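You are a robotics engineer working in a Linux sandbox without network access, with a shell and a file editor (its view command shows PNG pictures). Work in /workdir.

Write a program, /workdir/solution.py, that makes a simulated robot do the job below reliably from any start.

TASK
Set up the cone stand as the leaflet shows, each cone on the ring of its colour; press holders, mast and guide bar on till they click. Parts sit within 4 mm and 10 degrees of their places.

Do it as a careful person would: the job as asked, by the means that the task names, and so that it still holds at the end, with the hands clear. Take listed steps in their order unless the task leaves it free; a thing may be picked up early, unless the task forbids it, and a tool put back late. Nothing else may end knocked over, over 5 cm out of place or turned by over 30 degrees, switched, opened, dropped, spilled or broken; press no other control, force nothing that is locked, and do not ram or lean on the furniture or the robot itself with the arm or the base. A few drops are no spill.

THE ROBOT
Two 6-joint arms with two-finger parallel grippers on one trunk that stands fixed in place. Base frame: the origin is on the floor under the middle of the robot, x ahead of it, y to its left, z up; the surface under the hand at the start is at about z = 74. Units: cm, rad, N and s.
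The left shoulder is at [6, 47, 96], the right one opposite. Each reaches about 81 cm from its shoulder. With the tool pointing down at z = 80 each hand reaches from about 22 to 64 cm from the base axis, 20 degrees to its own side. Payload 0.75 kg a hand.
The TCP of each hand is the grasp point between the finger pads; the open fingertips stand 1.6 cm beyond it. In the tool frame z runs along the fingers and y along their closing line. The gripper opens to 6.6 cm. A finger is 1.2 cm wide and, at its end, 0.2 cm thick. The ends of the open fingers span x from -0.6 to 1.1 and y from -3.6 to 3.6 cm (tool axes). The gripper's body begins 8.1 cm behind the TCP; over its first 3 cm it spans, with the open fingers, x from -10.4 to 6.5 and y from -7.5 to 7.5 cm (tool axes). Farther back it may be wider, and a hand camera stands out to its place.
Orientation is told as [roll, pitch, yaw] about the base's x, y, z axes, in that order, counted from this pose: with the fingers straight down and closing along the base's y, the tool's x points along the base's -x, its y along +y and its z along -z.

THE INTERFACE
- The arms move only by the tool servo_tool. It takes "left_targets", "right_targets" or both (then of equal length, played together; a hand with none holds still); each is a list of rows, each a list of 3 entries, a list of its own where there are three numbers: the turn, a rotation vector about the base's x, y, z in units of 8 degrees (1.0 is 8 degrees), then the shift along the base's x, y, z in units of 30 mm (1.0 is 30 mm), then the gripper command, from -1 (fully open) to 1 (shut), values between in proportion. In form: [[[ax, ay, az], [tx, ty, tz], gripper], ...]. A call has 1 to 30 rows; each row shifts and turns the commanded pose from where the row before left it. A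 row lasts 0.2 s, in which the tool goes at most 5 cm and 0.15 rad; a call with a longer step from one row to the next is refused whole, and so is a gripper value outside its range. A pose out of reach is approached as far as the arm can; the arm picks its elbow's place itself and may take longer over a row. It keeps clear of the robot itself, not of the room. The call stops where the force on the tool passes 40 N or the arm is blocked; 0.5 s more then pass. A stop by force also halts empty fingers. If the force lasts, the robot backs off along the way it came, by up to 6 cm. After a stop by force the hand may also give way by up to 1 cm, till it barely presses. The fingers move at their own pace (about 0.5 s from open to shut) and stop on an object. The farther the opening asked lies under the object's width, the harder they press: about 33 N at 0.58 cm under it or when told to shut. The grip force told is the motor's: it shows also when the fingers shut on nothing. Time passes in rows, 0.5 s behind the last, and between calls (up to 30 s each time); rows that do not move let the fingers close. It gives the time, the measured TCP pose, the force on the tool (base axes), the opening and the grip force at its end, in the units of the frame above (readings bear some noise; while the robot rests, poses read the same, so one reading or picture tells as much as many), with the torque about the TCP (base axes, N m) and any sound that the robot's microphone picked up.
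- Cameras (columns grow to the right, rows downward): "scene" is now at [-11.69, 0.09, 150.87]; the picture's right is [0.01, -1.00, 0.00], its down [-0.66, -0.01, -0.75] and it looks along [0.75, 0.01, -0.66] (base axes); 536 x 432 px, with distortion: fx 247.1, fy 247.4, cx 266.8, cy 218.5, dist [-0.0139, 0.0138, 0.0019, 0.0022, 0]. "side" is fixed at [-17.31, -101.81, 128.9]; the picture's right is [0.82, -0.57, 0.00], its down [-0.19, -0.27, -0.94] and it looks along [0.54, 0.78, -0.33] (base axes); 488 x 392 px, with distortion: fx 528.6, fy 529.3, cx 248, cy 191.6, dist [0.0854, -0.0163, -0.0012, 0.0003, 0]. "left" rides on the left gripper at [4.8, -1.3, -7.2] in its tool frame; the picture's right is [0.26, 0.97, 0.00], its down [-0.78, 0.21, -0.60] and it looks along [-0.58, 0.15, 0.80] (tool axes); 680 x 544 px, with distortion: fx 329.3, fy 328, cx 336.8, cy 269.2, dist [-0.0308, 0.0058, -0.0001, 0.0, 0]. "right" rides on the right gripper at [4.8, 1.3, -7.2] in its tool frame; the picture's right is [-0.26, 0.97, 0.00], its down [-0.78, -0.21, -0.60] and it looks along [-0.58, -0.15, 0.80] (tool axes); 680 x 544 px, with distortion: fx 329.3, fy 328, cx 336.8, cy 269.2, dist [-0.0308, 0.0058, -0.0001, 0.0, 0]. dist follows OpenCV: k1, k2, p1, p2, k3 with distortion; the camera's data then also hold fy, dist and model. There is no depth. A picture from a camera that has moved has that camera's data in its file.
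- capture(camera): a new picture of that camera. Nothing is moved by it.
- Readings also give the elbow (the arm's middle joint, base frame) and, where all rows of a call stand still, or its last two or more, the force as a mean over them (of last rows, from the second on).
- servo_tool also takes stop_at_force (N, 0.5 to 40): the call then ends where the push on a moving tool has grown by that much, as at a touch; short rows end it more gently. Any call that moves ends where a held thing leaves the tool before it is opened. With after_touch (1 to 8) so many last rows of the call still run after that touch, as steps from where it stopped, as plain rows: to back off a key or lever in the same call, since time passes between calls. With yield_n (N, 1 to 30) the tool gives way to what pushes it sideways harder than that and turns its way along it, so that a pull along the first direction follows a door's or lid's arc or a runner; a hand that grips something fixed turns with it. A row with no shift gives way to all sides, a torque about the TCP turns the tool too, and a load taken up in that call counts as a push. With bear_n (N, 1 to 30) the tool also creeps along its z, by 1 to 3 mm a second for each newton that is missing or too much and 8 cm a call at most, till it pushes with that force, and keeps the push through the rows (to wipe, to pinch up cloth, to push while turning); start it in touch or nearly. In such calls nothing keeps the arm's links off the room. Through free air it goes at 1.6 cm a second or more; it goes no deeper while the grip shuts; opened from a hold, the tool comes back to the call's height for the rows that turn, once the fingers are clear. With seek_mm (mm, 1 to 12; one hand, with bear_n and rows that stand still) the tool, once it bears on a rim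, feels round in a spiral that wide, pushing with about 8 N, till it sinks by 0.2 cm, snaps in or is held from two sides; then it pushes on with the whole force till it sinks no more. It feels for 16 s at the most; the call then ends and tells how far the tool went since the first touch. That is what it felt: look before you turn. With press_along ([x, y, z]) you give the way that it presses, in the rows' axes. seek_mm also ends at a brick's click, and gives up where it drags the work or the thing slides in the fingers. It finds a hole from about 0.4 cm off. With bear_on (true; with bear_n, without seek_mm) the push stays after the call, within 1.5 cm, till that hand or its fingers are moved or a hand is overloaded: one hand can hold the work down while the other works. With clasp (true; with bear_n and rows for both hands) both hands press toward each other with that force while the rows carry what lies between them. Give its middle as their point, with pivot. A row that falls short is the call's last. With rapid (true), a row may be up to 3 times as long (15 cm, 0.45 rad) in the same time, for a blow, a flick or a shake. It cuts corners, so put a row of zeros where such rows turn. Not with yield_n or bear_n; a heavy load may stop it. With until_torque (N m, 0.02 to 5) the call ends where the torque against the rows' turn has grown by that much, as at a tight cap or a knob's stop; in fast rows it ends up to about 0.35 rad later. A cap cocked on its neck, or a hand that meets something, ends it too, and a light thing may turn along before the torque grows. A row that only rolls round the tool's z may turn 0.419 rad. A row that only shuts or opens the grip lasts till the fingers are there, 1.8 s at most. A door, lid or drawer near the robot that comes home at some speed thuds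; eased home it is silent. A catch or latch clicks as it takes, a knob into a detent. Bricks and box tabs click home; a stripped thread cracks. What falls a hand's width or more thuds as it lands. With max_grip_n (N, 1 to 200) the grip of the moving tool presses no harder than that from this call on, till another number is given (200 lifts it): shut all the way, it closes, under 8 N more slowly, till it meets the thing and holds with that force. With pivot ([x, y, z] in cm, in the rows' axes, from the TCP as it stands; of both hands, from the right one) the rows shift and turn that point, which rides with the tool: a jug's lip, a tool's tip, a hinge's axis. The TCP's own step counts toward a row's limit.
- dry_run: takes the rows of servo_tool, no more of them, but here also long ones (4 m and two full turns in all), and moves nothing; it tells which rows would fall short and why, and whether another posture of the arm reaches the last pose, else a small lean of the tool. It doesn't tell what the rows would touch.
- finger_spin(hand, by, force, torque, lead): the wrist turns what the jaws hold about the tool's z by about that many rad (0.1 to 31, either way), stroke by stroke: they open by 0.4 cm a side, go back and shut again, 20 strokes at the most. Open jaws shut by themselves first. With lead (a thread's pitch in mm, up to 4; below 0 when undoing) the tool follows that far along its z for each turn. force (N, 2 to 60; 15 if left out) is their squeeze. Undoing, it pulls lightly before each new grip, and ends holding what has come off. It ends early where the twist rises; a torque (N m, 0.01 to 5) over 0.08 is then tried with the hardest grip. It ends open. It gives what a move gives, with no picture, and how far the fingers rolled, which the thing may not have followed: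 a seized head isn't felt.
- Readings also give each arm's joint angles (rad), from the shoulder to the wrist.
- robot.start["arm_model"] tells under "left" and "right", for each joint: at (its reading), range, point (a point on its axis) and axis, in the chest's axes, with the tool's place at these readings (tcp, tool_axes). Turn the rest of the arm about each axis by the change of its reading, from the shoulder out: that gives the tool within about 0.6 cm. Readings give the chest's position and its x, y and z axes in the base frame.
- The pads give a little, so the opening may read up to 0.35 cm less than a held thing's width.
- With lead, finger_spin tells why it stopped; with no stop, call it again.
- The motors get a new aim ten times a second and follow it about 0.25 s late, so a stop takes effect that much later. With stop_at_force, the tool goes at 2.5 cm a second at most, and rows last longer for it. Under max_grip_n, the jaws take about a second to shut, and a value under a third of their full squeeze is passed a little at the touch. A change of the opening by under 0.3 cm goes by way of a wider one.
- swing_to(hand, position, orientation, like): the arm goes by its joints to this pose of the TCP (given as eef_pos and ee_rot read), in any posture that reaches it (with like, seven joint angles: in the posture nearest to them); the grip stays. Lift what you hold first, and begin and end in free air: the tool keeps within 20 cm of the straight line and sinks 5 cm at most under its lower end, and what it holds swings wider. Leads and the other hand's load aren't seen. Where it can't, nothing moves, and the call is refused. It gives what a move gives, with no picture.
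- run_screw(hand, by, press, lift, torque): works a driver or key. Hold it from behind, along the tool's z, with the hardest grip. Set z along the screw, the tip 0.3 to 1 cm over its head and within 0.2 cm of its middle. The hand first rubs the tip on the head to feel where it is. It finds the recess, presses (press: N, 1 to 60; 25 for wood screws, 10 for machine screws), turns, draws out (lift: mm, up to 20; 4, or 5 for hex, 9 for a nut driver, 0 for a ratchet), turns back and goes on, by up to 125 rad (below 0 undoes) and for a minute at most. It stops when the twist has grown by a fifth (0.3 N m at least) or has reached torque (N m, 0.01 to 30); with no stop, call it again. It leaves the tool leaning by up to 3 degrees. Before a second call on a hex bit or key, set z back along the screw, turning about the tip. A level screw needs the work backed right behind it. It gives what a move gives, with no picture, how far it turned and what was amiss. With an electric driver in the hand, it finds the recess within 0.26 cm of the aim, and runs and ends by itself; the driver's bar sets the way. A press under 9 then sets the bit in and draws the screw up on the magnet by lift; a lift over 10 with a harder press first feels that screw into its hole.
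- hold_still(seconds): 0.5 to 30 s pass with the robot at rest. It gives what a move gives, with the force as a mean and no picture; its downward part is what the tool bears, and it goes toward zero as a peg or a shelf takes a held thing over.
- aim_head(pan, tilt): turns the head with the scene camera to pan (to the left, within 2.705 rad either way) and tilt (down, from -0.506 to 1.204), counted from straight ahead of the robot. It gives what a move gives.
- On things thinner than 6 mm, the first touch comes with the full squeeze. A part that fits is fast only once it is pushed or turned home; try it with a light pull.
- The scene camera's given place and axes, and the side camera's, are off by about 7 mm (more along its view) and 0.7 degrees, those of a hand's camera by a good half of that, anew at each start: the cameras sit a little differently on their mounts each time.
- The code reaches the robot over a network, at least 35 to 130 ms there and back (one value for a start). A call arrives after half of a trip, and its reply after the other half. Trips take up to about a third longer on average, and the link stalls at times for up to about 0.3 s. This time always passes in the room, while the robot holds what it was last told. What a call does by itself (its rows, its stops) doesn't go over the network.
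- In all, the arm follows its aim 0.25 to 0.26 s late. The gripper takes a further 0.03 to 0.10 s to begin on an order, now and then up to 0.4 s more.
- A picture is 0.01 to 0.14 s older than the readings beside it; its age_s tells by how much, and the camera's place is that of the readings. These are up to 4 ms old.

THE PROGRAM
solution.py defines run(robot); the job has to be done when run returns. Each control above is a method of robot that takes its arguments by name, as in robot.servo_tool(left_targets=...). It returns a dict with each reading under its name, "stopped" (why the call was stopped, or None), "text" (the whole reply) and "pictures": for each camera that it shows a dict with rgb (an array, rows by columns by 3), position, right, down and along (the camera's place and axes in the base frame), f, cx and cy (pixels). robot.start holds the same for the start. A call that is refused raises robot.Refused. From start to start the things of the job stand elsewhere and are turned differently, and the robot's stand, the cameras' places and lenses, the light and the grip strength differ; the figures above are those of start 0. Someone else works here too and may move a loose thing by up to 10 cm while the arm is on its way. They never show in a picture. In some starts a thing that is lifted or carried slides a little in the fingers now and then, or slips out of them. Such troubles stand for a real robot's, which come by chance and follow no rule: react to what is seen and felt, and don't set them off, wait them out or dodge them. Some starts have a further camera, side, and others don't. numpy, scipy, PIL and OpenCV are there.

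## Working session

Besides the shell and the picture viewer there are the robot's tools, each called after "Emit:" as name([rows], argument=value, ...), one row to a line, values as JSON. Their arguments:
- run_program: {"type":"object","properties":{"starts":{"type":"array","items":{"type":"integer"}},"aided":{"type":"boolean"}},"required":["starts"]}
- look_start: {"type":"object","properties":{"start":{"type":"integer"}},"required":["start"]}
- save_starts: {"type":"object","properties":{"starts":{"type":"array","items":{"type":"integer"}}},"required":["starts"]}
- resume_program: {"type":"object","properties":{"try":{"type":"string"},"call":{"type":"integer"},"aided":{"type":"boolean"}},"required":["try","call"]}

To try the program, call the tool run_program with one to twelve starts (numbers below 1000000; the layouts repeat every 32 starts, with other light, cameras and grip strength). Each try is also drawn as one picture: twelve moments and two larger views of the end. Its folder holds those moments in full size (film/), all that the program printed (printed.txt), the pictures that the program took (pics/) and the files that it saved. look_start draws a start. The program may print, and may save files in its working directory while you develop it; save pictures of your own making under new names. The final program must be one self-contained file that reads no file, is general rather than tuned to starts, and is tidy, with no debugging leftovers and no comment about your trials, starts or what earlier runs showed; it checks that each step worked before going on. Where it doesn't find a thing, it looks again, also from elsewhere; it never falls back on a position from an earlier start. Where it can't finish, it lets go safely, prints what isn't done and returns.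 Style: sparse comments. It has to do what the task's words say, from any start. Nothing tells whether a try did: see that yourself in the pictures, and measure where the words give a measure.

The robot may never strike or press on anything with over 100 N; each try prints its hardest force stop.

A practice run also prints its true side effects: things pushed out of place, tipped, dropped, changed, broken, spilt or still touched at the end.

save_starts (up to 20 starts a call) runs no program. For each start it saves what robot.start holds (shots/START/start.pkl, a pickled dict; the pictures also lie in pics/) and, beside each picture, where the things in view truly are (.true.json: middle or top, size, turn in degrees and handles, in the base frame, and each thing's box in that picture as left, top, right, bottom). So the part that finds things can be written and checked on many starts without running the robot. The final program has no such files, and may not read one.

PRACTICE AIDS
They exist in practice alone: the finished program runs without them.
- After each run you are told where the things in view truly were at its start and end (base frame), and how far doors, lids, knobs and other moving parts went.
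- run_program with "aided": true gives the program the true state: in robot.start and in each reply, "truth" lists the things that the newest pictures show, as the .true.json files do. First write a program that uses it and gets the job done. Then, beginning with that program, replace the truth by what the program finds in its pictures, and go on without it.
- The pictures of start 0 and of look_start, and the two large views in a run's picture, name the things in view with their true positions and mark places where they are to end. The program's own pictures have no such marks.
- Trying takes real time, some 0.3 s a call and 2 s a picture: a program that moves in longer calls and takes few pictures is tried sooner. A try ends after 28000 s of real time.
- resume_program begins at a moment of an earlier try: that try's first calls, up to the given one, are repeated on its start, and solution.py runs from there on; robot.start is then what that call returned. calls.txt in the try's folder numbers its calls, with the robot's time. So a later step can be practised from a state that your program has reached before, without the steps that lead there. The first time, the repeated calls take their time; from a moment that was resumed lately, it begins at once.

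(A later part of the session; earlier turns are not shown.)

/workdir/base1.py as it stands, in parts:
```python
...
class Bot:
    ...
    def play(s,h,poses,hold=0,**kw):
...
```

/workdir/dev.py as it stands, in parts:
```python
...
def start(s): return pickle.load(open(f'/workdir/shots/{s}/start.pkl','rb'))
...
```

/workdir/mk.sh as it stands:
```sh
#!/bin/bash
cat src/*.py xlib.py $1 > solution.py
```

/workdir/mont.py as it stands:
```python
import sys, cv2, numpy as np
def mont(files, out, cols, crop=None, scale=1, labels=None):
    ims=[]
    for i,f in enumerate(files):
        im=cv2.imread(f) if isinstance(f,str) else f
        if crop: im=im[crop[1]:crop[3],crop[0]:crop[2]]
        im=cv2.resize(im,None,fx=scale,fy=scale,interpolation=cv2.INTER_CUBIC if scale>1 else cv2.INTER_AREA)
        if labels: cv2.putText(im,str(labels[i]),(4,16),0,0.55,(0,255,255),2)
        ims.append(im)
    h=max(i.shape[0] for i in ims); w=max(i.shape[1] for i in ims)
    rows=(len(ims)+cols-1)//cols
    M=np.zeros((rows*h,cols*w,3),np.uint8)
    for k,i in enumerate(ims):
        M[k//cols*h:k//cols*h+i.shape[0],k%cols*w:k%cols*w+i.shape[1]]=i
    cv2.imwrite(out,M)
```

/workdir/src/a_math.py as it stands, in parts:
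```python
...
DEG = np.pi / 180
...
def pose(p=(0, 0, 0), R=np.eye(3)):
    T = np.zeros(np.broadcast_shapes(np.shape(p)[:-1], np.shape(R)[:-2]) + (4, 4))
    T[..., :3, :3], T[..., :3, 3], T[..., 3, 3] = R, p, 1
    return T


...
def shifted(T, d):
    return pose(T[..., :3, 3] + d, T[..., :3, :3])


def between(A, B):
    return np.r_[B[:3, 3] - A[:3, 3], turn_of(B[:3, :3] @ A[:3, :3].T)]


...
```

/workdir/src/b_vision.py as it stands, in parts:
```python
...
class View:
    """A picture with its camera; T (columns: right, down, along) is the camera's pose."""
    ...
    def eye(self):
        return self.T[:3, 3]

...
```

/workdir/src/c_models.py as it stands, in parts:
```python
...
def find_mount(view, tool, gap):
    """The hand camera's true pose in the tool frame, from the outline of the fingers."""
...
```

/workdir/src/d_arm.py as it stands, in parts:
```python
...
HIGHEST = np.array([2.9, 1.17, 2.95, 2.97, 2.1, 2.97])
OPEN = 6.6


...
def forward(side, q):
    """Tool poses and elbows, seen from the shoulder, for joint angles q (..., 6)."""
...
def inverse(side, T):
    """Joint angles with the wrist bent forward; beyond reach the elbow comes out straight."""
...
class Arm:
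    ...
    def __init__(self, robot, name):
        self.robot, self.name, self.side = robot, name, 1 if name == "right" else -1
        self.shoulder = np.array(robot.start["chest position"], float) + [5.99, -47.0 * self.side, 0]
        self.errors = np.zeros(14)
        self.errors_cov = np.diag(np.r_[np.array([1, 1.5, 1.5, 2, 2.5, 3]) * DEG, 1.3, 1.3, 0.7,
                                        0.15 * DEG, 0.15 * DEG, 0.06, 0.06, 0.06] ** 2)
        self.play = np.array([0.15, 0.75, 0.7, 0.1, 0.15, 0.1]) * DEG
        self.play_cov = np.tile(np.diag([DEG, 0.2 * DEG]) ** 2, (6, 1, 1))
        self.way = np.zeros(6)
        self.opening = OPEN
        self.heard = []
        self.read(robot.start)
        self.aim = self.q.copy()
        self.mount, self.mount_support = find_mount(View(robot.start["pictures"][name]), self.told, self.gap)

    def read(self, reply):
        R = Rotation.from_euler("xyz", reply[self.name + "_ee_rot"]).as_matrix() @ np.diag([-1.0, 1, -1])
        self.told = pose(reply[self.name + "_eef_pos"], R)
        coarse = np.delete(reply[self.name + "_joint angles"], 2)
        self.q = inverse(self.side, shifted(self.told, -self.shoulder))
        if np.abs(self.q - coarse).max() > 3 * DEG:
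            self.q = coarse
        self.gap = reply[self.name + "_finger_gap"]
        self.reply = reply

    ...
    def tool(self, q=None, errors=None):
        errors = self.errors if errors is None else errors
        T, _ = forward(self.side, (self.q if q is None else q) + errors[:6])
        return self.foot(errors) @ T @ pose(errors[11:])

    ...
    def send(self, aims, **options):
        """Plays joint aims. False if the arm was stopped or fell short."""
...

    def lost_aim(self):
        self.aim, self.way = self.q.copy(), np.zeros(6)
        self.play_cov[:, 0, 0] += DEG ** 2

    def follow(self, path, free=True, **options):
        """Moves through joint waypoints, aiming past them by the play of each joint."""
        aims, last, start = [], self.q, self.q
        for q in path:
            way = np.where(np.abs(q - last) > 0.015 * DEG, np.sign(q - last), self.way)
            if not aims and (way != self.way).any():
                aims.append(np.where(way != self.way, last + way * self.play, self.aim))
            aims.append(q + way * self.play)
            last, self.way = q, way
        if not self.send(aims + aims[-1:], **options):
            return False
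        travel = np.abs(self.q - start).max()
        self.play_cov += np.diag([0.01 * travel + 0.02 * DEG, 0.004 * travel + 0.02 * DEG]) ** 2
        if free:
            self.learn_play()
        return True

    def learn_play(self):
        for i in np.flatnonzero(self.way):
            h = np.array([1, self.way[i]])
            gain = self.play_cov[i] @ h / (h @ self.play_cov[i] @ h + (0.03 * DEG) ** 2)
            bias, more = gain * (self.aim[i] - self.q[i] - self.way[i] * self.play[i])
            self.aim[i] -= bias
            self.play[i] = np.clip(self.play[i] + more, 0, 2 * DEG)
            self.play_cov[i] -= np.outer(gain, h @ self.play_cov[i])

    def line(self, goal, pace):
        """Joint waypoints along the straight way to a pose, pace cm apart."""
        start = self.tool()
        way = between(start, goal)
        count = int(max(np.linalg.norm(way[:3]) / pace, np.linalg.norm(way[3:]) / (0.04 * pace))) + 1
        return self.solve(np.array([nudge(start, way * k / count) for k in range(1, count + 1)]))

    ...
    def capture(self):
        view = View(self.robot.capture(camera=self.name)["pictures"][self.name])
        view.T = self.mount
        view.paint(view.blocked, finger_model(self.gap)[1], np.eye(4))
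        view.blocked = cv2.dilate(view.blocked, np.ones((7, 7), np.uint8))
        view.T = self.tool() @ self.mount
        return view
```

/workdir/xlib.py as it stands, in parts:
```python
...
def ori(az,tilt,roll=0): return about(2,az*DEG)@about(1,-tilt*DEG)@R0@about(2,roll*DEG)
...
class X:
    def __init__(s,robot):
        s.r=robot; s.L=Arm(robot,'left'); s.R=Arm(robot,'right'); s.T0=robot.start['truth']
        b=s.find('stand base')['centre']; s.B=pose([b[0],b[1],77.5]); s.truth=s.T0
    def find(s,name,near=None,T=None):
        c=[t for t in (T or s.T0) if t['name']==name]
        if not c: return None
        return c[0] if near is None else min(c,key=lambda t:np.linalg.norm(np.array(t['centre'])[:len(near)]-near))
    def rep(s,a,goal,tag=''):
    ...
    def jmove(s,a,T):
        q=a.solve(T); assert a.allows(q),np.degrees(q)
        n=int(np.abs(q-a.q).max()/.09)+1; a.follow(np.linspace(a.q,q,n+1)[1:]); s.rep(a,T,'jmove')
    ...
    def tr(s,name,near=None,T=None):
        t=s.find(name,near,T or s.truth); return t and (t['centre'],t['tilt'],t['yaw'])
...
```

```bash
cd /workdir && head -52 runs/008_start0/printed.txt | cut -c1-170; tail -22 runs/008_start0/calls.txt | cut -c1-220; python3 -c "
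from dev import *
L=pickle.load(open('runs/008_start0/log.pkl','rb'))
ims=[cv2.rotate((255*(L[i]['pic']['rgb'][...,::-1]/255.)**.7).astype(np.uint8),cv2.ROTATE_180) for i in (4,6,8,11,13,14)]
mont(ims,'v/a.png',3,scale=.9)
"
```

```text
jmove   l t3.2 miss [-0.29  0.35 -0.46] [ 0.2  1.3 -0.1] F [2.2, -1.1, 0.3] gap 6.62  [] 
  look 0 cal 0.90 292 innov [ 0.03  0.23 -0.06] [-2.07  1.51  3.29] 
jmove   l t5.6 miss [-0.02 -0.15 -0.09] [-0.8  0.2 -0.6] F [-4.5, 3.0, 0.0] gap 6.62  [] 
  look 1 cal 0.96 406 innov [ 0.01 -0.04 -0.06] [ 0.08 -0.01 -0.01] 
jmove   l t8.7 miss [ 0.11 -0.22 -0.09] [-0.7  1.1  0. ] F [0.9, -1.4, -1.6] gap 6.62  [] 
  look 2 cal 0.94 399 innov [ 0.02 -0.04  0.03] [-0.05  0.16  0.1 ] 
jmove   l t12.6 miss [-0.31  0.03  0.86] [-0.5  0.3 -0.3] F [4.1, -0.9, -2.2] gap 6.62  [] 
  look 3 pre 0.70 129 innov [-0.12 -0.03 -0.04] [ 0.07  0.06 -0.03] 
      want [ 0.12  1.49 -0.47  0.88 -1.2  -1.15] got [-0.03  1.8  -0.27  1.12 -0.93 -1.36] rev [1 1 1 0 0 0] play [0.09 0.73 0.5  0.1  0.39 0.14]
move    l t14.1 miss [-0.2   0.08 -0.26] [-0.1  0.6  0. ] F [-2.5, 0.7, 1.3] gap 6.62  [] 
  look 4 pre 0.66 127 innov [-0.07  0.01  0.05] [ 0.12 -0.01  0.16] 
move    l t16.0 miss [-0.04  0.2  -0.08] [ 0.2 -0.1  0.3] F [-2.5, 1.0, 1.1] gap 6.62  [] 
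      want [ 0.08  0.12 -0.4  -0.37  0.43  0.36] got [ 0.08  0.15 -0.44 -0.05  0.56  0.16] rev [0 0 0 1 1 1] play [0.11 0.75 0.56 0.19 0.25 0.17]
      want [-0.   -0.02  0.04 -0.32 -0.12  0.2 ] got [ 0.04  0.02  0.28 -0.39 -0.14  0.13] rev [0 1 1 0 1 0] play [0.1  0.77 0.45 0.17 0.24 0.19]
      want [-0.04 -0.04 -0.24  0.07  0.02  0.06] got [-0.03 -0.09 -0.54 -0.1   0.15  0.78] rev [1 0 1 1 1 0] play [0.1  0.75 0.35 0.23 0.19 0.  ]
      want [-0.01  0.05  0.3   0.18 -0.13 -0.72] got [-0.02  0.07  0.36  0.79 -0.27 -1.14] rev [0 1 1 0 1 1] play [0.1  0.74 0.33 0.06 0.14 0.  ]
      want [ 0.01 -0.02 -0.06 -0.61  0.14  0.42] got [-0.02 -0.02 -0.12 -0.73  0.42  0.08] rev [0 1 1 1 1 1] play [0.09 0.74 0.3  0.01 0.04 0.13]
 settle l t22.1 miss [-0.03 -0.04  0.04] [-0.1 -0.1 -0.5] F [-1.3, 1.7, -3.2] gap 6.62  [] 
          play [0.09 0.74 0.3  0.01 0.04 0.13]
  look 5 at 0.79 93 innov [-0.02 -0.04 -0.  ] [0.1  0.04 0.04] 
grip    l t23.9 miss [-0.04 -0.04  0.07] [-0.   0.1 -0.4] F [-0.4, 0.0, -0.3] gap 3.42  [] 
  look 6 held no base 47
([41.7, 21.5, 77.4], 0, 23.0)
move    l t26.0 miss [ 0.01  0.02 -0.11] [ 0.3  0.3 -0. ] F [0.2, -0.2, -3.4] gap 3.42  [] 
  look 7 lift no base 80
([41.8, 21.6, 85.3], 1, 23.0)
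jmove   l t30.3 miss [-0.07  0.12 -0.84] [ 1.   0.2 -0.2] F [-5.7, 1.8, -0.3] gap 3.42  [] 
      want [-0.12  1.01  0.87  2.07 -2.42 -1.65] got [ 0.02  1.04  0.36  1.16 -2.16 -0.63] rev [1 0 1 1 0 1] play [0.14 0.65 0.53 0.45 0.06 0.51]
move    l t31.6 miss [ 0.13 -0.09  0.23] [ 0.1 -0.2  0.2] F [1.7, -0.1, 1.8] gap 3.42  [] 
      want [-0.14 -0.03  0.52  0.91 -0.26 -1.02] got [-0.04  0.    0.63  1.34 -0.34 -1.4 ] rev [0 1 0 0 0 0] play [0.17 0.66 0.5  0.32 0.04 0.39]
      want [-0.1  -0.03 -0.12 -0.43  0.08  0.38] got [-0.13 -0.02 -0.19 -0.22  0.04  0.26] rev [0 0 1 1 1 1] play [0.16 0.67 0.46 0.41 0.06 0.44]
      want [ 0.03 -0.01  0.08 -0.21  0.04  0.12] got [ 0.02  0.   -0.05 -1.08  0.22  0.92] rev [1 0 1 0 0 0] play [0.16 0.67 0.51 0.15 0.01 0.2 ]
      want [ 0.01 -0.01  0.13  0.87 -0.17 -0.8 ] got [ 0.01 -0.07  0.13  1.12 -0.1  -1.08] rev [0 0 0 1 1 1] play [0.16 0.66 0.51 0.05 0.03 0.09]
      want [-0.    0.05 -0.   -0.26 -0.08  0.28] got [ 0.02 -0.    0.3  -0.01 -0.25  0.04] rev [0 1 0 1 0 1] play [0.16 0.68 0.42 0.14 0.   0.18]
 settle l t37.9 miss [-0.1 -0.  -0.1] [-0.   0.1 -0.1] F [-0.5, 0.9, 1.0] gap 3.42  [] 
          play [0.16 0.68 0.42 0.14 0.   0.18]
  look 8 over 0.83 390 innov [ 0.02  0.04 -0.03] [-0.03  0.02  0.07] 
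([57.9, 12.6, 84.2], 0, 53.0)
      want [ 0.05  0.31 -0.82 -0.39  0.41  0.43] got [ 0.01  0.35 -0.72 -0.51  0.07  0.6 ] rev [0 0 1 0 1 0] play [0.17 0.67 0.46 0.1  0.13 0.13]
move    l t39.4 miss [ 0.08  0.05 -0.06] [-0.  -0.2  0.2] F [-4.6, 2.7, 0.4] gap 3.42  [] 
      want [ 0.04 -0.04 -0.1   0.13  0.34 -0.16] got [ 0.07  0.02 -0.28  0.16  0.44 -0.25] rev [0 1 0 1 0 1] play [0.16 0.69 0.41 0.09 0.1  0.1 ]
      want [-0.03 -0.06  0.18 -0.04 -0.1   0.08] got [-0.02 -0.03  0.03 -0.09 -0.02  0.15] rev [1 0 1 1 1 1] play [0.16 0.7  0.47 0.07 0.13 0.08]
 settle l t41.9 miss [ 0.04 -0.03  0.05] [-0. -0.  0.] F [1.6, -1.4, -0.9] gap 3.42  [] 
          play [0.16 0.7  0.47 0.07 0.13 0.08]
  look 9 over 0.88 410 innov [-0.   -0.02  0.04] [-0.08 -0.02  0.  ] 
([58.1, 12.4, 84.5], 0, 53.0)
      want [-0.05 -0.28  0.65  0.17 -0.29 -0.25] got [ 0.05 -0.07  0.72 -0.29 -0.18  0.37] rev [0 0 0 1 0 1] play [0.19 0.76 0.45 0.23 0.17 0.29]
move    l t43.5 miss [-0.12  0.02 -0.31] [0.3 0.4 0.2] F [4.5, -3.0, -1.8] gap 3.42  [] 
      want [-0.11 -0.21 -0.06  0.46 -0.12 -0.62] got [-0.24 -0.01 -0.14  0.74 -0.12 -1.13] rev [0 0 1 0 0 0] play [0.15 0.82 0.42 0.15 0.17 0.14]
      want [ 0.14 -0.2   0.08 -0.28  0.    0.51] got [ 0.14 -0.06  0.22 -0.38 -0.27  0.42] rev [1 0 1 1 0 1] play [0.15 0.86 0.37 0.11 0.09 0.18]
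      want [-0.   -0.14 -0.14  0.09  0.27  0.09] got [ 0.04 -0.04  0.03  0.02  0.1   0.16] rev [0 0 1 1 1 0] play [0.14 0.88 0.43 0.14 0.17 0.16]
      want [-0.05 -0.1  -0.17  0.07  0.17 -0.07] got [ 0.01 -0.03 -0.42  0.    0.42  0.11] rev [1 0 0 0 0 1] play [0.16 0.9  0.35 0.16 0.09 0.23]
43 53.6 s servo_tool
44 54.8 s servo_tool
45 56.1 s servo_tool
46 57.3 s servo_tool
47 58.9 s servo_tool
48 60.3 s servo_tool
49 61.7 s servo_tool
50 61.9 s capture
51 63.7 s servo_tool
52 65.4 s servo_tool
53 67.2 s servo_tool
54 67.3 s capture
55 69.5 s servo_tool
56 71.3 s servo_tool
57 73.1 s servo_tool
58 75.1 s servo_tool
59 77.3 s servo_tool
60 77.4 s capture
61 78.8 s servo_tool
62 80.2 s servo_tool
63 82.0 s servo_tool
64 82.1 s capture
```

View /workdir/v/a.png

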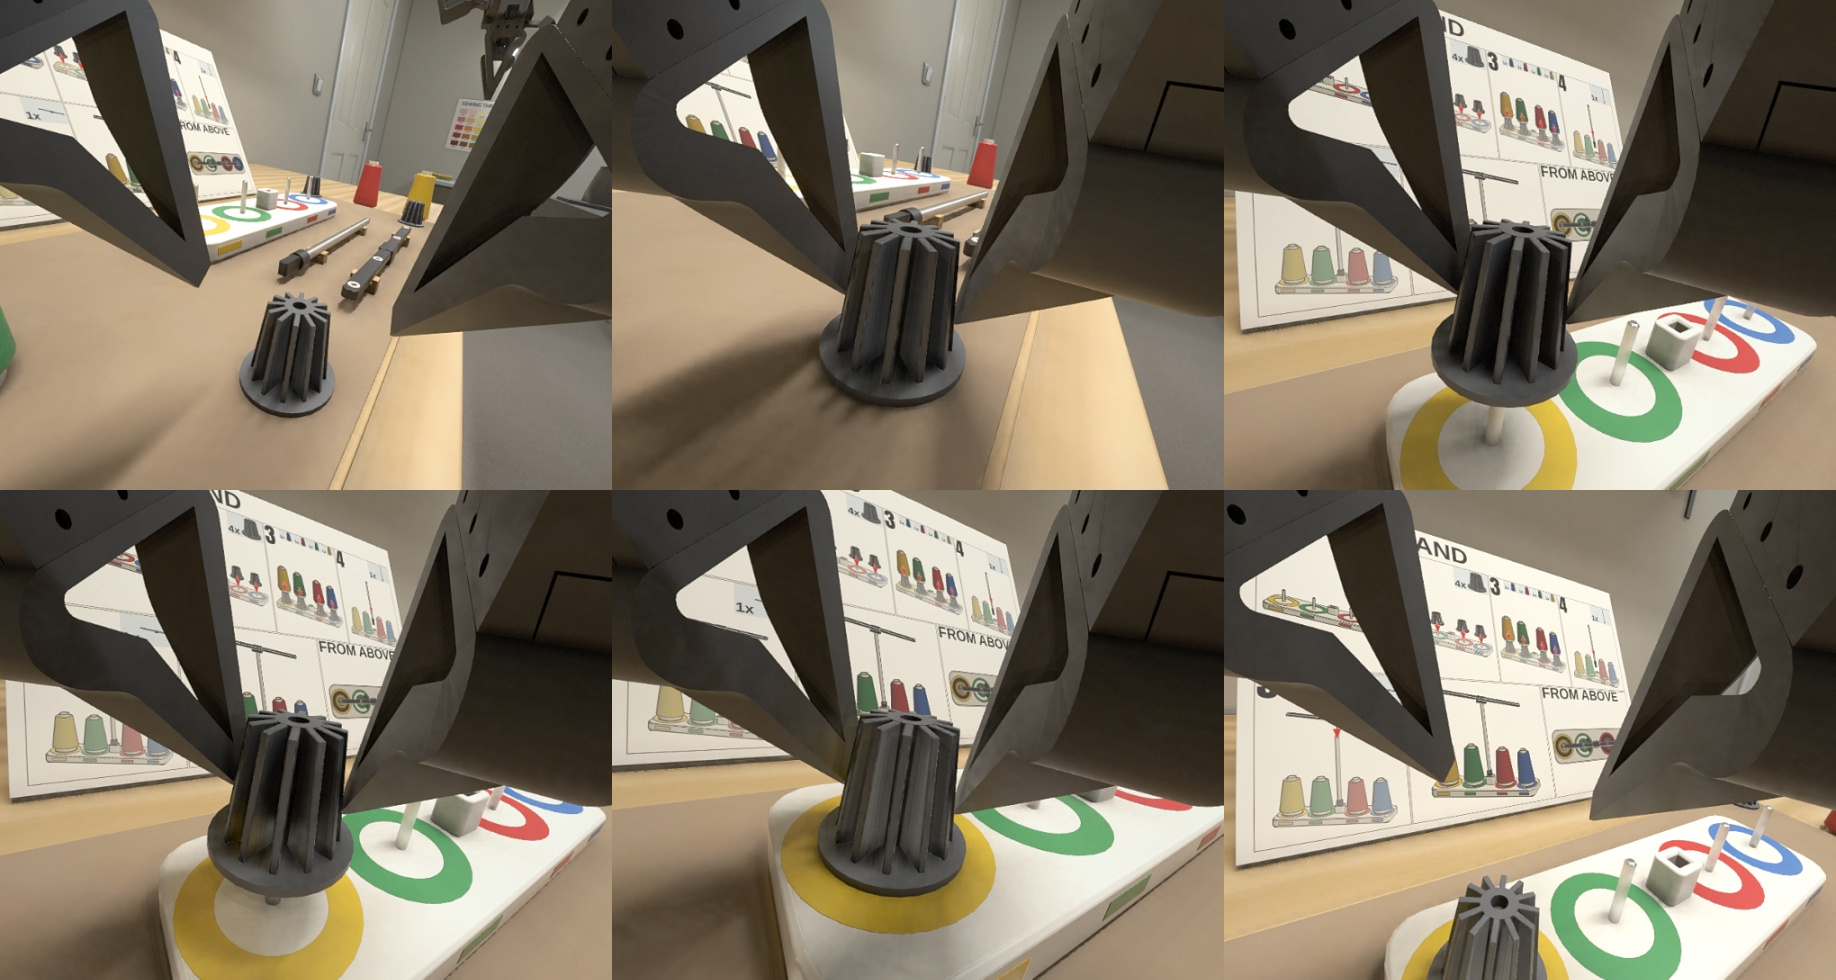

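```bash
cd /workdir
python3 - <<'EOF'
s=open('src/d_arm.py').read()
s=s.replace('''        self.mount, self.mount_support = find_mount(View(robot.start["pictures"][name]), self.told, self.gap)
''','''        self.mount = None
''')
open('src/d_arm.py','w').write(s)
s=open('xlib.py').read()
s=s.replace("s.T0=robot.start['truth']\n","""s.T0=robot.start['truth']
        for a in (s.L,s.R):
            pic=robot.start.get('pictures',{}).get(a.name) or robot.capture(camera=a.name)['pictures'][a.name]
            a.mount,sup=find_mount(View(pic),a.told,a.gap); a.opening=0 if a.reply[a.name+'_finger_force']>3 else a.gap if a.gap<6.5 else 6.6
        if not s.find('stand base'): s.T0=robot.capture(camera='scene')['truth']
""")
open('xlib.py','w').write(s)
EOF
cat > e5.py <<'EOF'
def main(x,robot):
    a=x.L; B=x.B[:3,3]
    x.jmove(a,pose(B+[-2,10,14],ori(-45,35)))
    D=[]
    def rec(tag): D.append((tag,a.reply['clock'],a.aim.copy(),a.q.copy(),np.delete(a.reply['left_joint angles'],2),a.reply['left_contact_force'],a.reply['left_torque']))
    base=a.aim.copy()
    for j in range(6):
        e=np.eye(6)[j]*DEG
        a.send([base+3*e]); rec((j,3))
        for t in (.5,2,5): a.read(robot.hold_still(seconds=t)); rec((j,'h'))
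        for k in (2.75,2.5,2.25,2,1.75,1.5,1.25,1,.75,.5,.25,0):
            a.send([base+k*e]); rec((j,k))
        for t in (.5,2,5): a.read(robot.hold_still(seconds=t)); rec((j,'h'))
    pickle.dump(D,open('id.pkl','wb'))
EOF
./mk.sh e5.py
```

```text
(no output)
```

Emit:
run_program(starts=[0,25], aided=true)

```text
start 0: the program ran to its end; ended at 181 s after 115 calls; force stops 0; side effects: none; picture: runs/009_start0/film.png
truly, at the start (base frame, cm): overlock cone middle [43.2, -35.3, 79.3], turned 91.0 degrees; overlock cone middle [52.7, 30.9, 80.6], turned -54.0 degrees; overlock cone middle [54.6, -34.8, 79.3], turned 179.0 degrees; overlock cone middle [40.7, 39.7, 76.3], turned -165.0 degrees; cone holder middle [64.0, 32.7, 77.0], turned -106.0 degrees; cone holder middle [41.8, 21.5, 77.4], turned 23.0 degrees; cone holder middle [42.5, -24.0, 77.4], turned -57.0 degrees; cone holder middle [65.0, -27.4, 77.4], turned -111.0 degrees; stand mast middle [47.5, 0.6, 76.6], turned -116.0 degrees; guide bar middle [41.7, 0.5, 76.3], turned -90.0 degrees; cone stand board middle [52.5, 0.5, 75.3], turned -90.0 degrees; stand base middle [58.0, 0.5, 78.3], turned -90.0 degrees
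truly, at the end (base frame, cm): overlock cone middle [43.2, -35.3, 79.3], turned 91.0 degrees; overlock cone middle [52.7, 30.9, 80.6], turned -54.0 degrees; overlock cone middle [54.6, -34.8, 79.3], turned 179.0 degrees; overlock cone middle [40.7, 39.7, 76.3], turned -165.0 degrees; cone holder middle [64.0, 32.7, 77.0], turned -106.0 degrees; cone holder middle [41.8, 21.5, 77.4], turned 23.0 degrees; cone holder middle [42.5, -24.0, 77.4], turned -57.0 degrees; cone holder middle [65.0, -27.4, 77.4], turned -111.0 degrees; stand mast middle [47.5, 0.6, 76.6], turned -116.0 degrees; guide bar middle [41.7, 0.5, 76.3], turned -90.0 degrees; stand base middle [58.0, 0.5, 78.3], turned -90.0 degrees; cone stand board middle [52.5, 0.5, 75.3], turned -90.0 degrees; cone stand leaflet middle [83.3, 1.8, 87.3], turned -90.0 degrees
jmove   l t4.3 miss [-0.36  0.37 -0.78] [ 0.1  1.8 -0.6] F [1.1, 0.1, 1.1] gap 6.62  []

start 25: the program ran to its end; ended at 180 s after 115 calls; force stops 0; side effects: none; picture: runs/009_start25/film.png
truly, at the start (base frame, cm): overlock cone middle [58.0, -21.0, 80.6], turned -90.0 degrees; overlock cone middle [57.0, 29.1, 80.6], turned 65.0 degrees; overlock cone middle [41.0, -18.0, 80.6], turned 60.0 degrees; overlock cone middle [44.0, 37.1, 79.3], turned -170.0 degrees; cone holder middle [33.1, 28.9, 77.4], turned -48.0 degrees; cone holder middle [46.6, 22.0, 77.4], turned -22.0 degrees; cone holder middle [45.0, -34.7, 76.1], turned 150.0 degrees; cone holder middle [33.1, -29.9, 77.4], turned 58.0 degrees; stand mast middle [42.5, 0.6, 76.6], turned -120.0 degrees; guide bar middle [36.7, 0.5, 76.3], turned -90.0 degrees; cone stand board middle [47.5, 0.5, 75.3], turned -90.0 degrees; stand base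 middle [53.0, 0.5, 78.3], turned -90.0 degrees
truly, at the end (base frame, cm): overlock cone middle [58.0, -21.0, 80.6], turned -90.0 degrees; overlock cone middle [57.0, 29.1, 80.6], turned 65.0 degrees; overlock cone middle [41.0, -18.0, 80.6], turned 60.0 degrees; overlock cone middle [44.0, 37.1, 79.3], turned -170.0 degrees; cone holder middle [33.1, 28.9, 77.4], turned -48.0 degrees; cone holder middle [46.6, 22.0, 77.4], turned -22.0 degrees; cone holder middle [45.0, -34.7, 76.1], turned 150.0 degrees; cone holder middle [33.1, -29.9, 77.4], turned 58.0 degrees; stand mast middle [42.5, 0.6, 76.6], turned -120.0 degrees; guide bar middle [36.7, 0.5, 76.3], turned -90.0 degrees; stand base middle [53.0, 0.5, 78.3], turned -90.0 degrees; cone stand board middle [47.5, 0.5, 75.3], turned -90.0 degrees; cone stand leaflet middle [78.7, 8.5, 87.3], turned -101.0 degrees
jmove   l t4.5 miss [-0.4   0.45 -0.92] [ 0.2  1.7 -0.5] F [-0.8, 0.4, 1.5] gap 6.6  []
```

```bash
cd /workdir && cat > t5.py <<'EOF'
from dev import *
import matplotlib; matplotlib.use('Agg'); import matplotlib.pyplot as plt
fig,ax=plt.subplots(4,3,figsize=(16,11))
for r,s in enumerate((0,25)):
    D=pickle.load(open(f'runs/009_start{s}/id.pkl','rb'))
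    for j in range(6):
        d=[x for x in D if x[0][0]==j]; b=d[-1][2]; A=ax[2*r+j//3,j%3]
        A.plot([np.degrees(x[2]-b)[j] for x in d],'k.-')
        A.plot([np.degrees(x[3]-b)[j] for x in d],'r.-'); A.plot([np.degrees(x[4]-b)[j] for x in d],'b.-')
        for k in range(6):
            if k!=j: A.plot([np.degrees(x[4]-d[0][4])[k] for x in d],lw=.5)
        A.set_title(f'{s} joint {j}'); A.grid()
plt.tight_layout(); plt.savefig('v/a.png',dpi=90)
EOF
python3 t5.py
```

```text
Traceback (most recent call last):
  File "/workdir/t5.py", line 2, in <module>
    import matplotlib; matplotlib.use('Agg'); import matplotlib.pyplot as plt
    ^^^^^^^^^^^^^^^^^
ModuleNotFoundError: No module named 'matplotlib'
```

View /workdir/v/a.png

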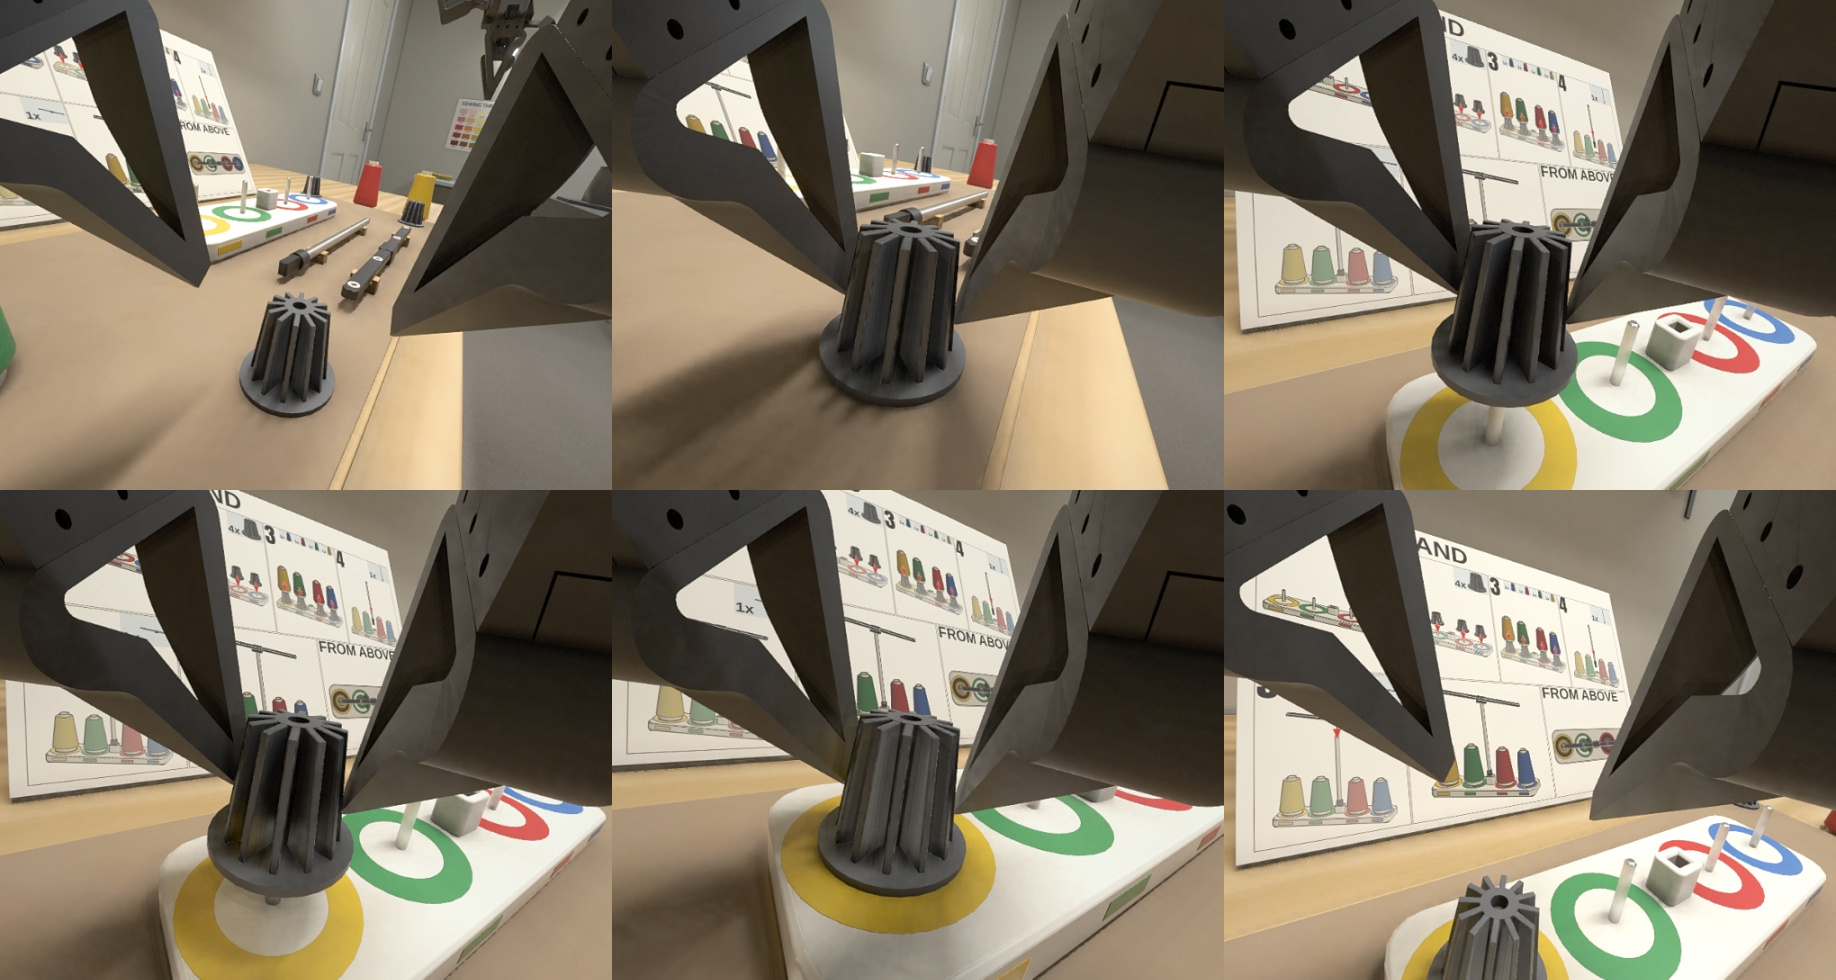

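```bash
cd /workdir && cat > t5.py <<'EOF'
from dev import *
for r,s in enumerate((0,25)):
    D=pickle.load(open(f'runs/009_start{s}/id.pkl','rb'))
    print(np.degrees(D[0][3]))
    for j in range(6):
        d=[x for x in D if x[0][0]==j]; b=d[-1][2]
        if j==0: print('    ',np.array([np.degrees(x[2]-b)[j] for x in d]))
        print(j,'ik',np.array([np.degrees(x[3]-b)[j] for x in d]))
        if s==0: print(j,'jt',np.array([np.degrees(x[4]-b)[j] for x in d]))
        print('   others sd',np.degrees(np.array([x[3] for x in d]).std(0)),np.degrees(np.array([x[4] for x in d]).std(0)))
EOF
python3 t5.py
```

```text
[ 36.6   35.29  73.69  12.28  38.78 -18.86]
     [3.   3.   3.   3.   2.75 2.5  2.25 2.   1.75 1.5  1.25 1.   0.75 0.5  0.25 0.   0.   0.   0.  ]
0 ik [3.16 3.09 3.12 3.11 2.81 2.77 2.36 2.24 1.95 1.67 1.45 1.17 1.05 0.69 0.48 0.19 0.2  0.17 0.17]
0 jt [3.17 3.17 3.17 3.06 2.88 2.77 2.37 2.25 1.97 1.68 1.45 1.17 1.05 0.65 0.48 0.25 0.25 0.13 0.13]
   others sd [1.12 0.08 0.08 0.17 0.18 0.19] [1.13 0.08 0.1  0.12 0.19 0.14]
1 ik [1.99 2.09 2.13 2.27 2.22 2.2  2.19 2.24 2.24 2.23 2.17 2.13 1.77 1.49 1.37 1.14 0.91 0.78 0.73]
1 jt [1.93 2.04 2.16 2.22 2.22 2.22 2.22 2.22 2.16 2.16 2.16 2.16 1.76 1.41 1.36 1.13 0.84 0.73 0.67]
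   others sd [0.02 0.54 0.08 0.2  0.14 0.26] [0.   0.55 0.03 0.2  0.1  0.26]
2 ik [ 2.8   2.88  2.94  3.13  3.07  2.73  2.57  2.15  2.06  1.89  1.64  1.44  0.77  0.74  0.43  0.1  -0.03 -0.07 -0.3 ]
2 jt [ 2.93  2.99  2.99  3.1   3.1   2.7   2.53  2.13  2.13  1.9   1.73  1.61  0.81  0.7   0.41  0.12  0.01 -0.1  -0.16]
   others sd [0.02 0.13 1.18 0.21 0.23 0.3 ] [0.   0.13 1.18 0.23 0.23 0.33]
3 ik [ 2.76  2.76  2.75  2.72  2.71  2.71  2.62  2.6   1.75  1.74  1.06  1.52  1.01  0.6   0.3   0.21 -0.    0.08  0.05]
3 jt [2.66 2.66 2.66 2.66 2.66 2.66 2.55 2.55 1.74 1.74 1.17 1.34 0.94 0.54 0.25 0.14 0.14 0.14 0.08]
   others sd [0.02 0.05 0.08 1.09 0.21 0.25] [0.   0.07 0.06 1.05 0.19 0.2 ]
4 ik [2.79 2.93 2.94 2.97 2.98 2.76 2.81 1.96 1.94 1.92 1.96 0.96 0.94 0.67 0.24 0.3  0.32 0.35 0.24]
4 jt [2.86 2.97 2.97 2.97 2.97 2.86 2.8  2.   2.   2.   2.   0.85 0.85 0.68 0.39 0.39 0.39 0.39 0.28]
   others sd [0.03 0.02 0.04 0.12 1.08 0.21] [0.   0.   0.   0.1  1.08 0.19]
5 ik [ 3.14  3.2   3.2   3.23  3.23  2.17  2.48  2.46  1.47  1.51  1.33  1.32  0.53  0.45  0.73 -0.36 -0.36 -0.07 -0.29]
5 jt [ 3.03  3.2   3.2   3.2   3.2   2.34  2.34  2.34  1.42  1.54  1.42  1.42  0.51  0.51  0.62 -0.3  -0.3  -0.3  -0.3 ]
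   others sd [0.02 0.02 0.06 0.24 0.14 1.3 ] [0.02 0.03 0.07 0.2  0.12 1.29]
[ 40.09  27.8   87.29  10.51  32.34 -15.46]
     [3.   3.   3.   3.   2.75 2.5  2.25 2.   1.75 1.5  1.25 1.   0.75 0.5  0.25 0.   0.   0.   0.  ]
0 ik [3.2  3.21 3.18 3.18 2.96 2.63 2.47 2.09 2.08 1.78 1.38 1.37 0.82 0.79 0.64 0.31 0.31 0.29 0.3 ]
   others sd [1.1  0.07 0.05 0.31 0.12 0.33] [1.11 0.08 0.05 0.25 0.11 0.29]
1 ik [2.15 2.2  2.23 2.27 2.26 2.28 2.33 2.32 2.3  2.28 2.25 2.09 1.95 1.48 1.36 1.08 1.07 0.97 0.83]
   others sd [0.03 0.53 0.07 0.22 0.15 0.4 ] [0.04 0.55 0.08 0.19 0.16 0.38]
2 ik [ 2.18  2.24  2.4   2.33  2.29  2.31  1.88  1.66  1.38  1.12  0.92  0.5   0.47  0.28  0.11 -0.61 -0.77 -0.78 -0.88]
   others sd [0.02 0.13 1.16 0.24 0.17 0.31] [0.   0.14 1.16 0.22 0.15 0.29]
3 ik [2.18 2.15 2.17 2.02 2.01 1.71 1.73 2.08 2.08 1.18 1.2  1.2  0.52 0.47 0.47 0.11 0.04 0.04 0.16]
   others sd [0.02 0.06 0.08 0.82 0.12 0.33] [0.   0.06 0.09 0.8  0.13 0.35]
4 ik [3.19 3.32 3.47 3.46 3.69 3.3  2.84 2.85 2.56 2.29 2.15 1.82 1.06 1.09 0.88 0.21 0.2  0.16 0.21]
   others sd [0.02 0.03 0.06 0.15 1.25 0.19] [0.   0.06 0.04 0.15 1.26 0.2 ]
5 ik [ 2.64  2.64  2.62  2.61  2.48  2.6   2.3   2.47  1.54  1.52  1.49  0.87  0.86  0.88 -0.01 -0.01 -0.01  0.01 -0.09]
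   others sd [0.01 0.04 0.07 0.13 0.17 1.07] [0.05 0.   0.05 0.09 0.2  1.08]
```

```bash
cd /workdir && cat > t5.py <<'EOF'
from dev import *
def jac(side,q):
    T=forward(side,q)[0]; return np.stack([between(T,forward(side,q+1e-5*e)[0]) for e in np.eye(6)],1)*1e5
for r,s in enumerate((0,25)):
    D=pickle.load(open(f'runs/009_start{s}/id.pkl','rb'))
    lag=np.array([np.degrees(x[2]-(x[3]+x[4])/2) for x in D]); W=np.array([np.r_[x[5],x[6]] for x in D])
    J=jac(-1,D[0][3]); tau=(W*[.01,.01,.01,1,1,1])@J
    A=np.c_[lag,np.ones(len(D))]; c=np.linalg.lstsq(A,W,rcond=None)[0]; print('wrench per deg\n',c,(A@c-W).std(0))
    c=np.linalg.lstsq(A,tau,rcond=None)[0]; print('tau per deg\n',c,(A@c-tau).std(0))
print(J)
EOF
python3 t5.py
```

```text
wrench per deg
 [[ 2.89 -0.96  1.18  0.5   0.23 -0.25]
 [-2.47  1.39  1.2  -0.01 -0.02 -0.  ]
 [ 4.5  -2.81  0.72  0.05  0.06 -0.02]
 [ 0.15  0.39  0.58  0.   -0.02 -0.02]
 [ 4.93 -3.24  0.47  0.03  0.04 -0.  ]
 [ 0.99 -0.44  0.62  0.07 -0.   -0.02]
 [-0.17  0.2  -0.27  0.06  0.01 -0.03]] [1.07 0.83 0.59 0.04 0.06 0.02]
tau per deg
 [[-0.41 -0.39 -0.74 -0.39 -0.13 -0.29]
 [ 0.3  -0.61  0.25  0.04  0.34 -0.01]
 [-0.39 -0.64 -1.59  0.   -0.89 -0.  ]
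 [-0.23 -0.37 -0.22 -0.06 -0.07 -0.03]
 [-0.36 -0.56 -1.69  0.02 -1.    0.  ]
 [-0.15 -0.4  -0.48 -0.06 -0.21 -0.04]
 [ 0.    0.23  0.22 -0.07  0.12 -0.04]] [0.29 0.37 0.44 0.06 0.2  0.02]
wrench per deg
 [[ 4.68 -1.24  0.52  0.13  0.2  -0.09]
 [-2.03  1.61  1.8  -0.01  0.01 -0.  ]
 [ 2.79 -1.66  0.57  0.    0.   -0.01]
 [ 0.46 -0.02 -0.43  0.08  0.07 -0.05]
 [ 2.54 -1.67 -0.06  0.02 -0.04 -0.01]
 [ 0.49 -0.31 -0.37  0.06  0.01 -0.04]
 [ 0.24 -0.1  -0.43  0.03  0.01 -0.02]] [0.82 0.67 0.54 0.05 0.05 0.03]
tau per deg
 [[-1.18 -0.31 -1.25 -0.18 -0.6  -0.03]
 [ 0.1  -0.88  0.08  0.03  0.25  0.01]
 [-0.36 -0.5  -1.15 -0.02 -0.61 -0.01]
 [-0.11  0.33  0.16 -0.07  0.08 -0.04]
 [-0.25 -0.16 -0.89 -0.06 -0.53 -0.04]
 [-0.02  0.23  0.02 -0.06 -0.01 -0.05]
 [-0.03  0.26  0.11 -0.04  0.02 -0.02]] [0.29 0.3  0.34 0.06 0.15 0.03]
[[-38.36  -4.31 -22.49  -6.13 -14.77   0.  ]
 [-42.55   3.63  18.92  -8.57   8.4    0.  ]
 [  0.   -57.26 -38.     1.77 -10.49   0.  ]
 [ -0.     0.64   0.64  -0.69   0.57  -0.35]
 [ -0.     0.77   0.77   0.58   0.8    0.42]
 [ -1.     0.     0.     0.42  -0.17   0.83]]
```

```bash
cd /workdir && python3 - <<'EOF'
s=open('src/d_arm.py').read()
a=s.index('    def lost_aim('); b=s.index('    def line(')
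s=s[:a]+'''    def lost_aim(self):
        self.aim = self.q.copy()
        self.play_cov[:, 0, 0] += DEG ** 2

    def follow(self, path, free=True, **options):
        """Moves through joint waypoints, aiming past them by each joint's play, and eases off at the end."""
        aims, last, start, way = [], self.q, self.q, np.zeros(6)
        for q in path:
            way = np.where(np.abs(q - last) > JITTER / 3, np.sign(q - last), way)
            if not aims:
                aims.append(last + way * self.play)
            aims.append(q + way * self.play)
            last = q
        if not self.send(aims + [aims[-1], aims[-1], last], **options):
            return False
        travel = np.abs(self.q - start).max()
        self.play_cov += np.diag([0.008 * travel + 0.03 * DEG, 0.003 * travel + 0.01 * DEG]) ** 2
        for i in np.flatnonzero(way * free):
            h = np.array([1, way[i]])
            gain = self.play_cov[i] @ h / (h @ self.play_cov[i] @ h + JITTER[i] ** 2)
            bias, more = gain * (last[i] - self.q[i])
            self.aim[i] -= bias
            self.play[i] = np.clip(self.play[i] + more, 0, 2 * DEG)
            self.play_cov[i] -= np.outer(gain, h @ self.play_cov[i])
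        return True

    def jacobian(self):
        T = self.tool()
        return np.stack([between(T, self.tool(self.q + 1e-5 * e)) for e in np.eye(6)], 1) * 1e5

    def strain(self, force, point):
        """How far the aim must lie past the joints for the hand to push with that force at that point."""
        torque = self.jacobian().T @ np.r_[force, np.cross(point - self.tool()[:3, 3], force)]
        return torque / 100 / STIFFNESS

'''+s[b:]
s=s.replace("OPEN = 6.6\n","STIFFNESS = np.array([80, 200, 160, 15, 37, 10.0])\nJITTER = np.array([0.1, 0.12, 0.15, 0.35, 0.3, 0.35]) * DEG\nOPEN = 6.6\n")
s=s.replace("np.array([0.15, 0.75, 0.7, 0.1, 0.15, 0.1]) * DEG","np.array([0.1, 0.85, 0.5, 0.25, 0.2, 0.2]) * DEG").replace("        self.way = np.zeros(6)\n","")
s=s.replace('''        self.q = inverse(self.side, shifted(self.told, -self.shoulder))
        if np.abs(self.q - coarse).max() > 3 * DEG:
            self.q = coarse
''','''        fine = inverse(self.side, shifted(self.told, -self.shoulder))
        self.q = coarse + np.clip((fine - coarse) / 2, -0.06 * DEG, 0.06 * DEG)
''')
open('src/d_arm.py','w').write(s)
EOF
cat > e6.py <<'EOF'
def main(x,robot):
    a=x.L; a.errors[:6]=np.array([-.7,-.3,.65,1.6,-.5,2.5])*DEG
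    print(list(robot.start)); q0=a.q.copy(); P=a.tool()[:3,3]
    a.aim=a.q+a.strain(np.array([3,-2,-4.]),P)
    def go(F):
        F=np.array(F,float); a.send(np.linspace(a.aim,q0+a.strain(F,P),4)[1:].tolist()+[q0+a.strain(F,P)]*2); r=a.reply
        W=np.r_[r['left_contact_force'],r['left_torque']]; tau=a.jacobian().T@np.r_[W[:3],W[3:]*100]/100
        print(F,'F',W,'lag',np.degrees(a.aim-a.q),'tau',-tau,x.tr('cone holder',[58,12],r['truth']),x.tr('stand base',None,r['truth'])[0],r['stopped'],[k for k in r if k not in robot.start])
        if 'click' in r['text']: print(r['text'])
    for F in ([0,0,-5],[0,0,-10],[0,0,-15],[0,0,-20],[5,5,-20],[-5,-5,-20],[0,0,-20],[0,0,-25],[0,0,-30],[0,0,-35],[0,0,-15],[0,0,0],[0,0,5],[0,0,10],[0,0,15]): go(F)
    print(a.reply['text'])
EOF
./mk.sh e6.py
```

```text
(no output)
```

Emit:
resume_program(try="008_start0", call=53, aided=true)

```text
start 0: the program ran to its end; ended at 92 s after 17 calls; force stops 1, the hardest at 44 N; side effects: ts holder2 is still touched; picture: runs/010_start0/film.png
truly, at the start (base frame, cm): overlock cone middle [43.2, -35.3, 79.3], turned 91.0 degrees; overlock cone middle [52.7, 30.9, 80.6], turned -54.0 degrees; overlock cone middle [54.6, -34.8, 79.3], turned 179.0 degrees; overlock cone middle [40.7, 39.7, 76.3], turned -165.0 degrees; cone holder middle [64.0, 32.7, 77.0], turned -106.0 degrees; cone holder middle [41.8, 21.5, 77.4], turned 23.0 degrees; cone holder middle [42.5, -24.0, 77.4], turned -57.0 degrees; cone holder middle [65.0, -27.4, 77.4], turned -111.0 degrees; stand mast middle [47.5, 0.6, 76.6], turned -116.0 degrees; guide bar middle [41.7, 0.5, 76.3], turned -90.0 degrees; cone stand board middle [52.5, 0.5, 75.3], turned -90.0 degrees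; stand base middle [58.0, 0.5, 78.3], turned -90.0 degrees
truly, at the end (base frame, cm): overlock cone middle [43.2, -35.3, 79.3], turned 91.0 degrees; overlock cone middle [52.7, 30.9, 80.6], turned -54.0 degrees; overlock cone middle [54.6, -34.8, 79.3], turned 179.0 degrees; overlock cone middle [40.7, 39.7, 76.3], turned -165.0 degrees; cone holder middle [64.0, 32.7, 77.0], turned -106.0 degrees; cone holder middle [60.3, 11.9, 81.7], turned 58.0 degrees; cone holder middle [42.5, -24.0, 77.4], turned -57.0 degrees; cone holder middle [65.0, -27.4, 77.4], turned -111.0 degrees; stand mast middle [47.5, 0.6, 76.6], turned -110.0 degrees; guide bar middle [41.7, 0.5, 76.3], turned -90.0 degrees; stand base middle [59.2, 0.0, 79.4], turned -95.0 degrees; cone stand board middle [52.5, 0.5, 75.3], turned -90.0 degrees; cone stand leaflet middle [83.3, 1.8, 87.3], turned -90.0 degrees
    1.    0.14  0.11 -0.03] lag [0. 0. 0. 0. 0. 0.] tau [-0.1   0.42  0.13  0.04 -0.1   0.04] ([57.7, 12.6, 79.6], 0, 56.0) [57.8, 0.6, 78.3] stopped in row 3 (left hand): the force on the tool passed its limit at 44 N (the readings are from after the stop); the commanded pose is now the measured one ['stops so far', 'stopped in row 3 (left hand)']
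[  0.   0. -15.] F [ 0.9   1.4  18.4   0.1   0.08 -0.06] lag [ 0.18  2.3   0.87 -0.24  0.82  0.01] tau [ 0.96 11.13  6.44 -0.19  1.73  0.06] ([57.7, 12.6, 79.6], 0, 56.0) [57.8, 0.6, 78.3] None ['left_mean force', 'right_mean force', 'stops so far']
[0. 0. 0.] F [-3.8   2.4  -4.6   0.14  0.09  0.  ] lag [ 0.27 -0.41 -1.09  0.64 -0.39 -0.38] tau [-0.04 -3.71 -3.28  0.23 -1.32  0.02] ([58.2, 12.5, 79.8], 1, 57.0) [58.1, 0.5, 78.4] None ['left_mean force', 'right_mean force', 'stops so far']
[0. 0. 5.] F [-2.2   3.1  -7.1   0.08  0.06  0.  ] lag [ 0.4  -1.3  -0.72  1.24 -0.83 -0.88] tau [ 0.87 -5.05 -3.81  0.35 -1.29  0.01] ([58.9, 12.3, 80.5], 0, 58.0) [58.5, 0.4, 78.7] None ['left_mean force', 'right_mean force', 'stops so far']
[ 0.  0. 10.] F [ 0.5   1.6  -7.5   0.29 -0.02  0.  ] lag [ 0.69 -2.17 -0.82  0.31 -0.61  0.49] tau [ 1.02 -4.9  -3.04  0.51 -0.84  0.14] ([59.6, 12.1, 81.1], 2, 58.0) [58.9, 0.2, 79.1] None ['left_mean force', 'right_mean force', 'stops so far']
[ 0.  0. 15.] F [ 2.2   1.1  -9.6   0.26 -0.09  0.  ] lag [ 0.78 -3.01 -0.89  0.82 -0.3   0.36] tau [ 1.34 -5.95 -3.27  0.57 -0.73  0.16] ([60.3, 11.9, 81.7], 3, 58.0) [59.2, 0.0, 79.4] None ['left_mean force', 'right_mean force', 'stops so far']
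clock: 91.8
left_eef_pos: [59.25, 12.25, 81.69]
left_ee_rot: [0.077, -0.66, -0.857]
left_contact_force: [2.2, 1.1, -9.6]
left_mean force: [1.63, 1.15, -9.85]
left_torque: [0.26, -0.09, 0.0]
left_finger_gap: 3.53
left_finger_force: 31.1
left_joint angles: [0.541, 0.798, 0.0, 1.306, 0.305, 0.401, -0.532]
left_elbow: [27.84, 33.61, 112.68]
right_eef_pos: [36.88, -29.56, 100.27]
right_ee_rot: [-0.009, 0.009, 0.003]
right_contact_force: [0.6, -0.2, 0.2]
right_mean force: [-0.16, 0.22, 0.27]
right_torque: [0.0, 0.01, 0.03]
right_finger_gap: 6.61
right_finger_force: 0.1
right_joint angles: [0.517, 0.01, 0.0, 1.751, -0.003, 1.393, 0.511]
right_elbow: [11.4, -43.94, 125.99]
left joints allow a turn about the tool's z of: [2.443, -3.491]
chest position: [0.0, 0.01, 96.0]
chest axes: [[1.0, 0.0, -0.0001], [0.0, 1.0, -0.0001], [0.0001, 0.0001, 1.0]]
head pan, tilt: [0.01, 0.724]
stops so far: 1, the hardest at 44 N
```

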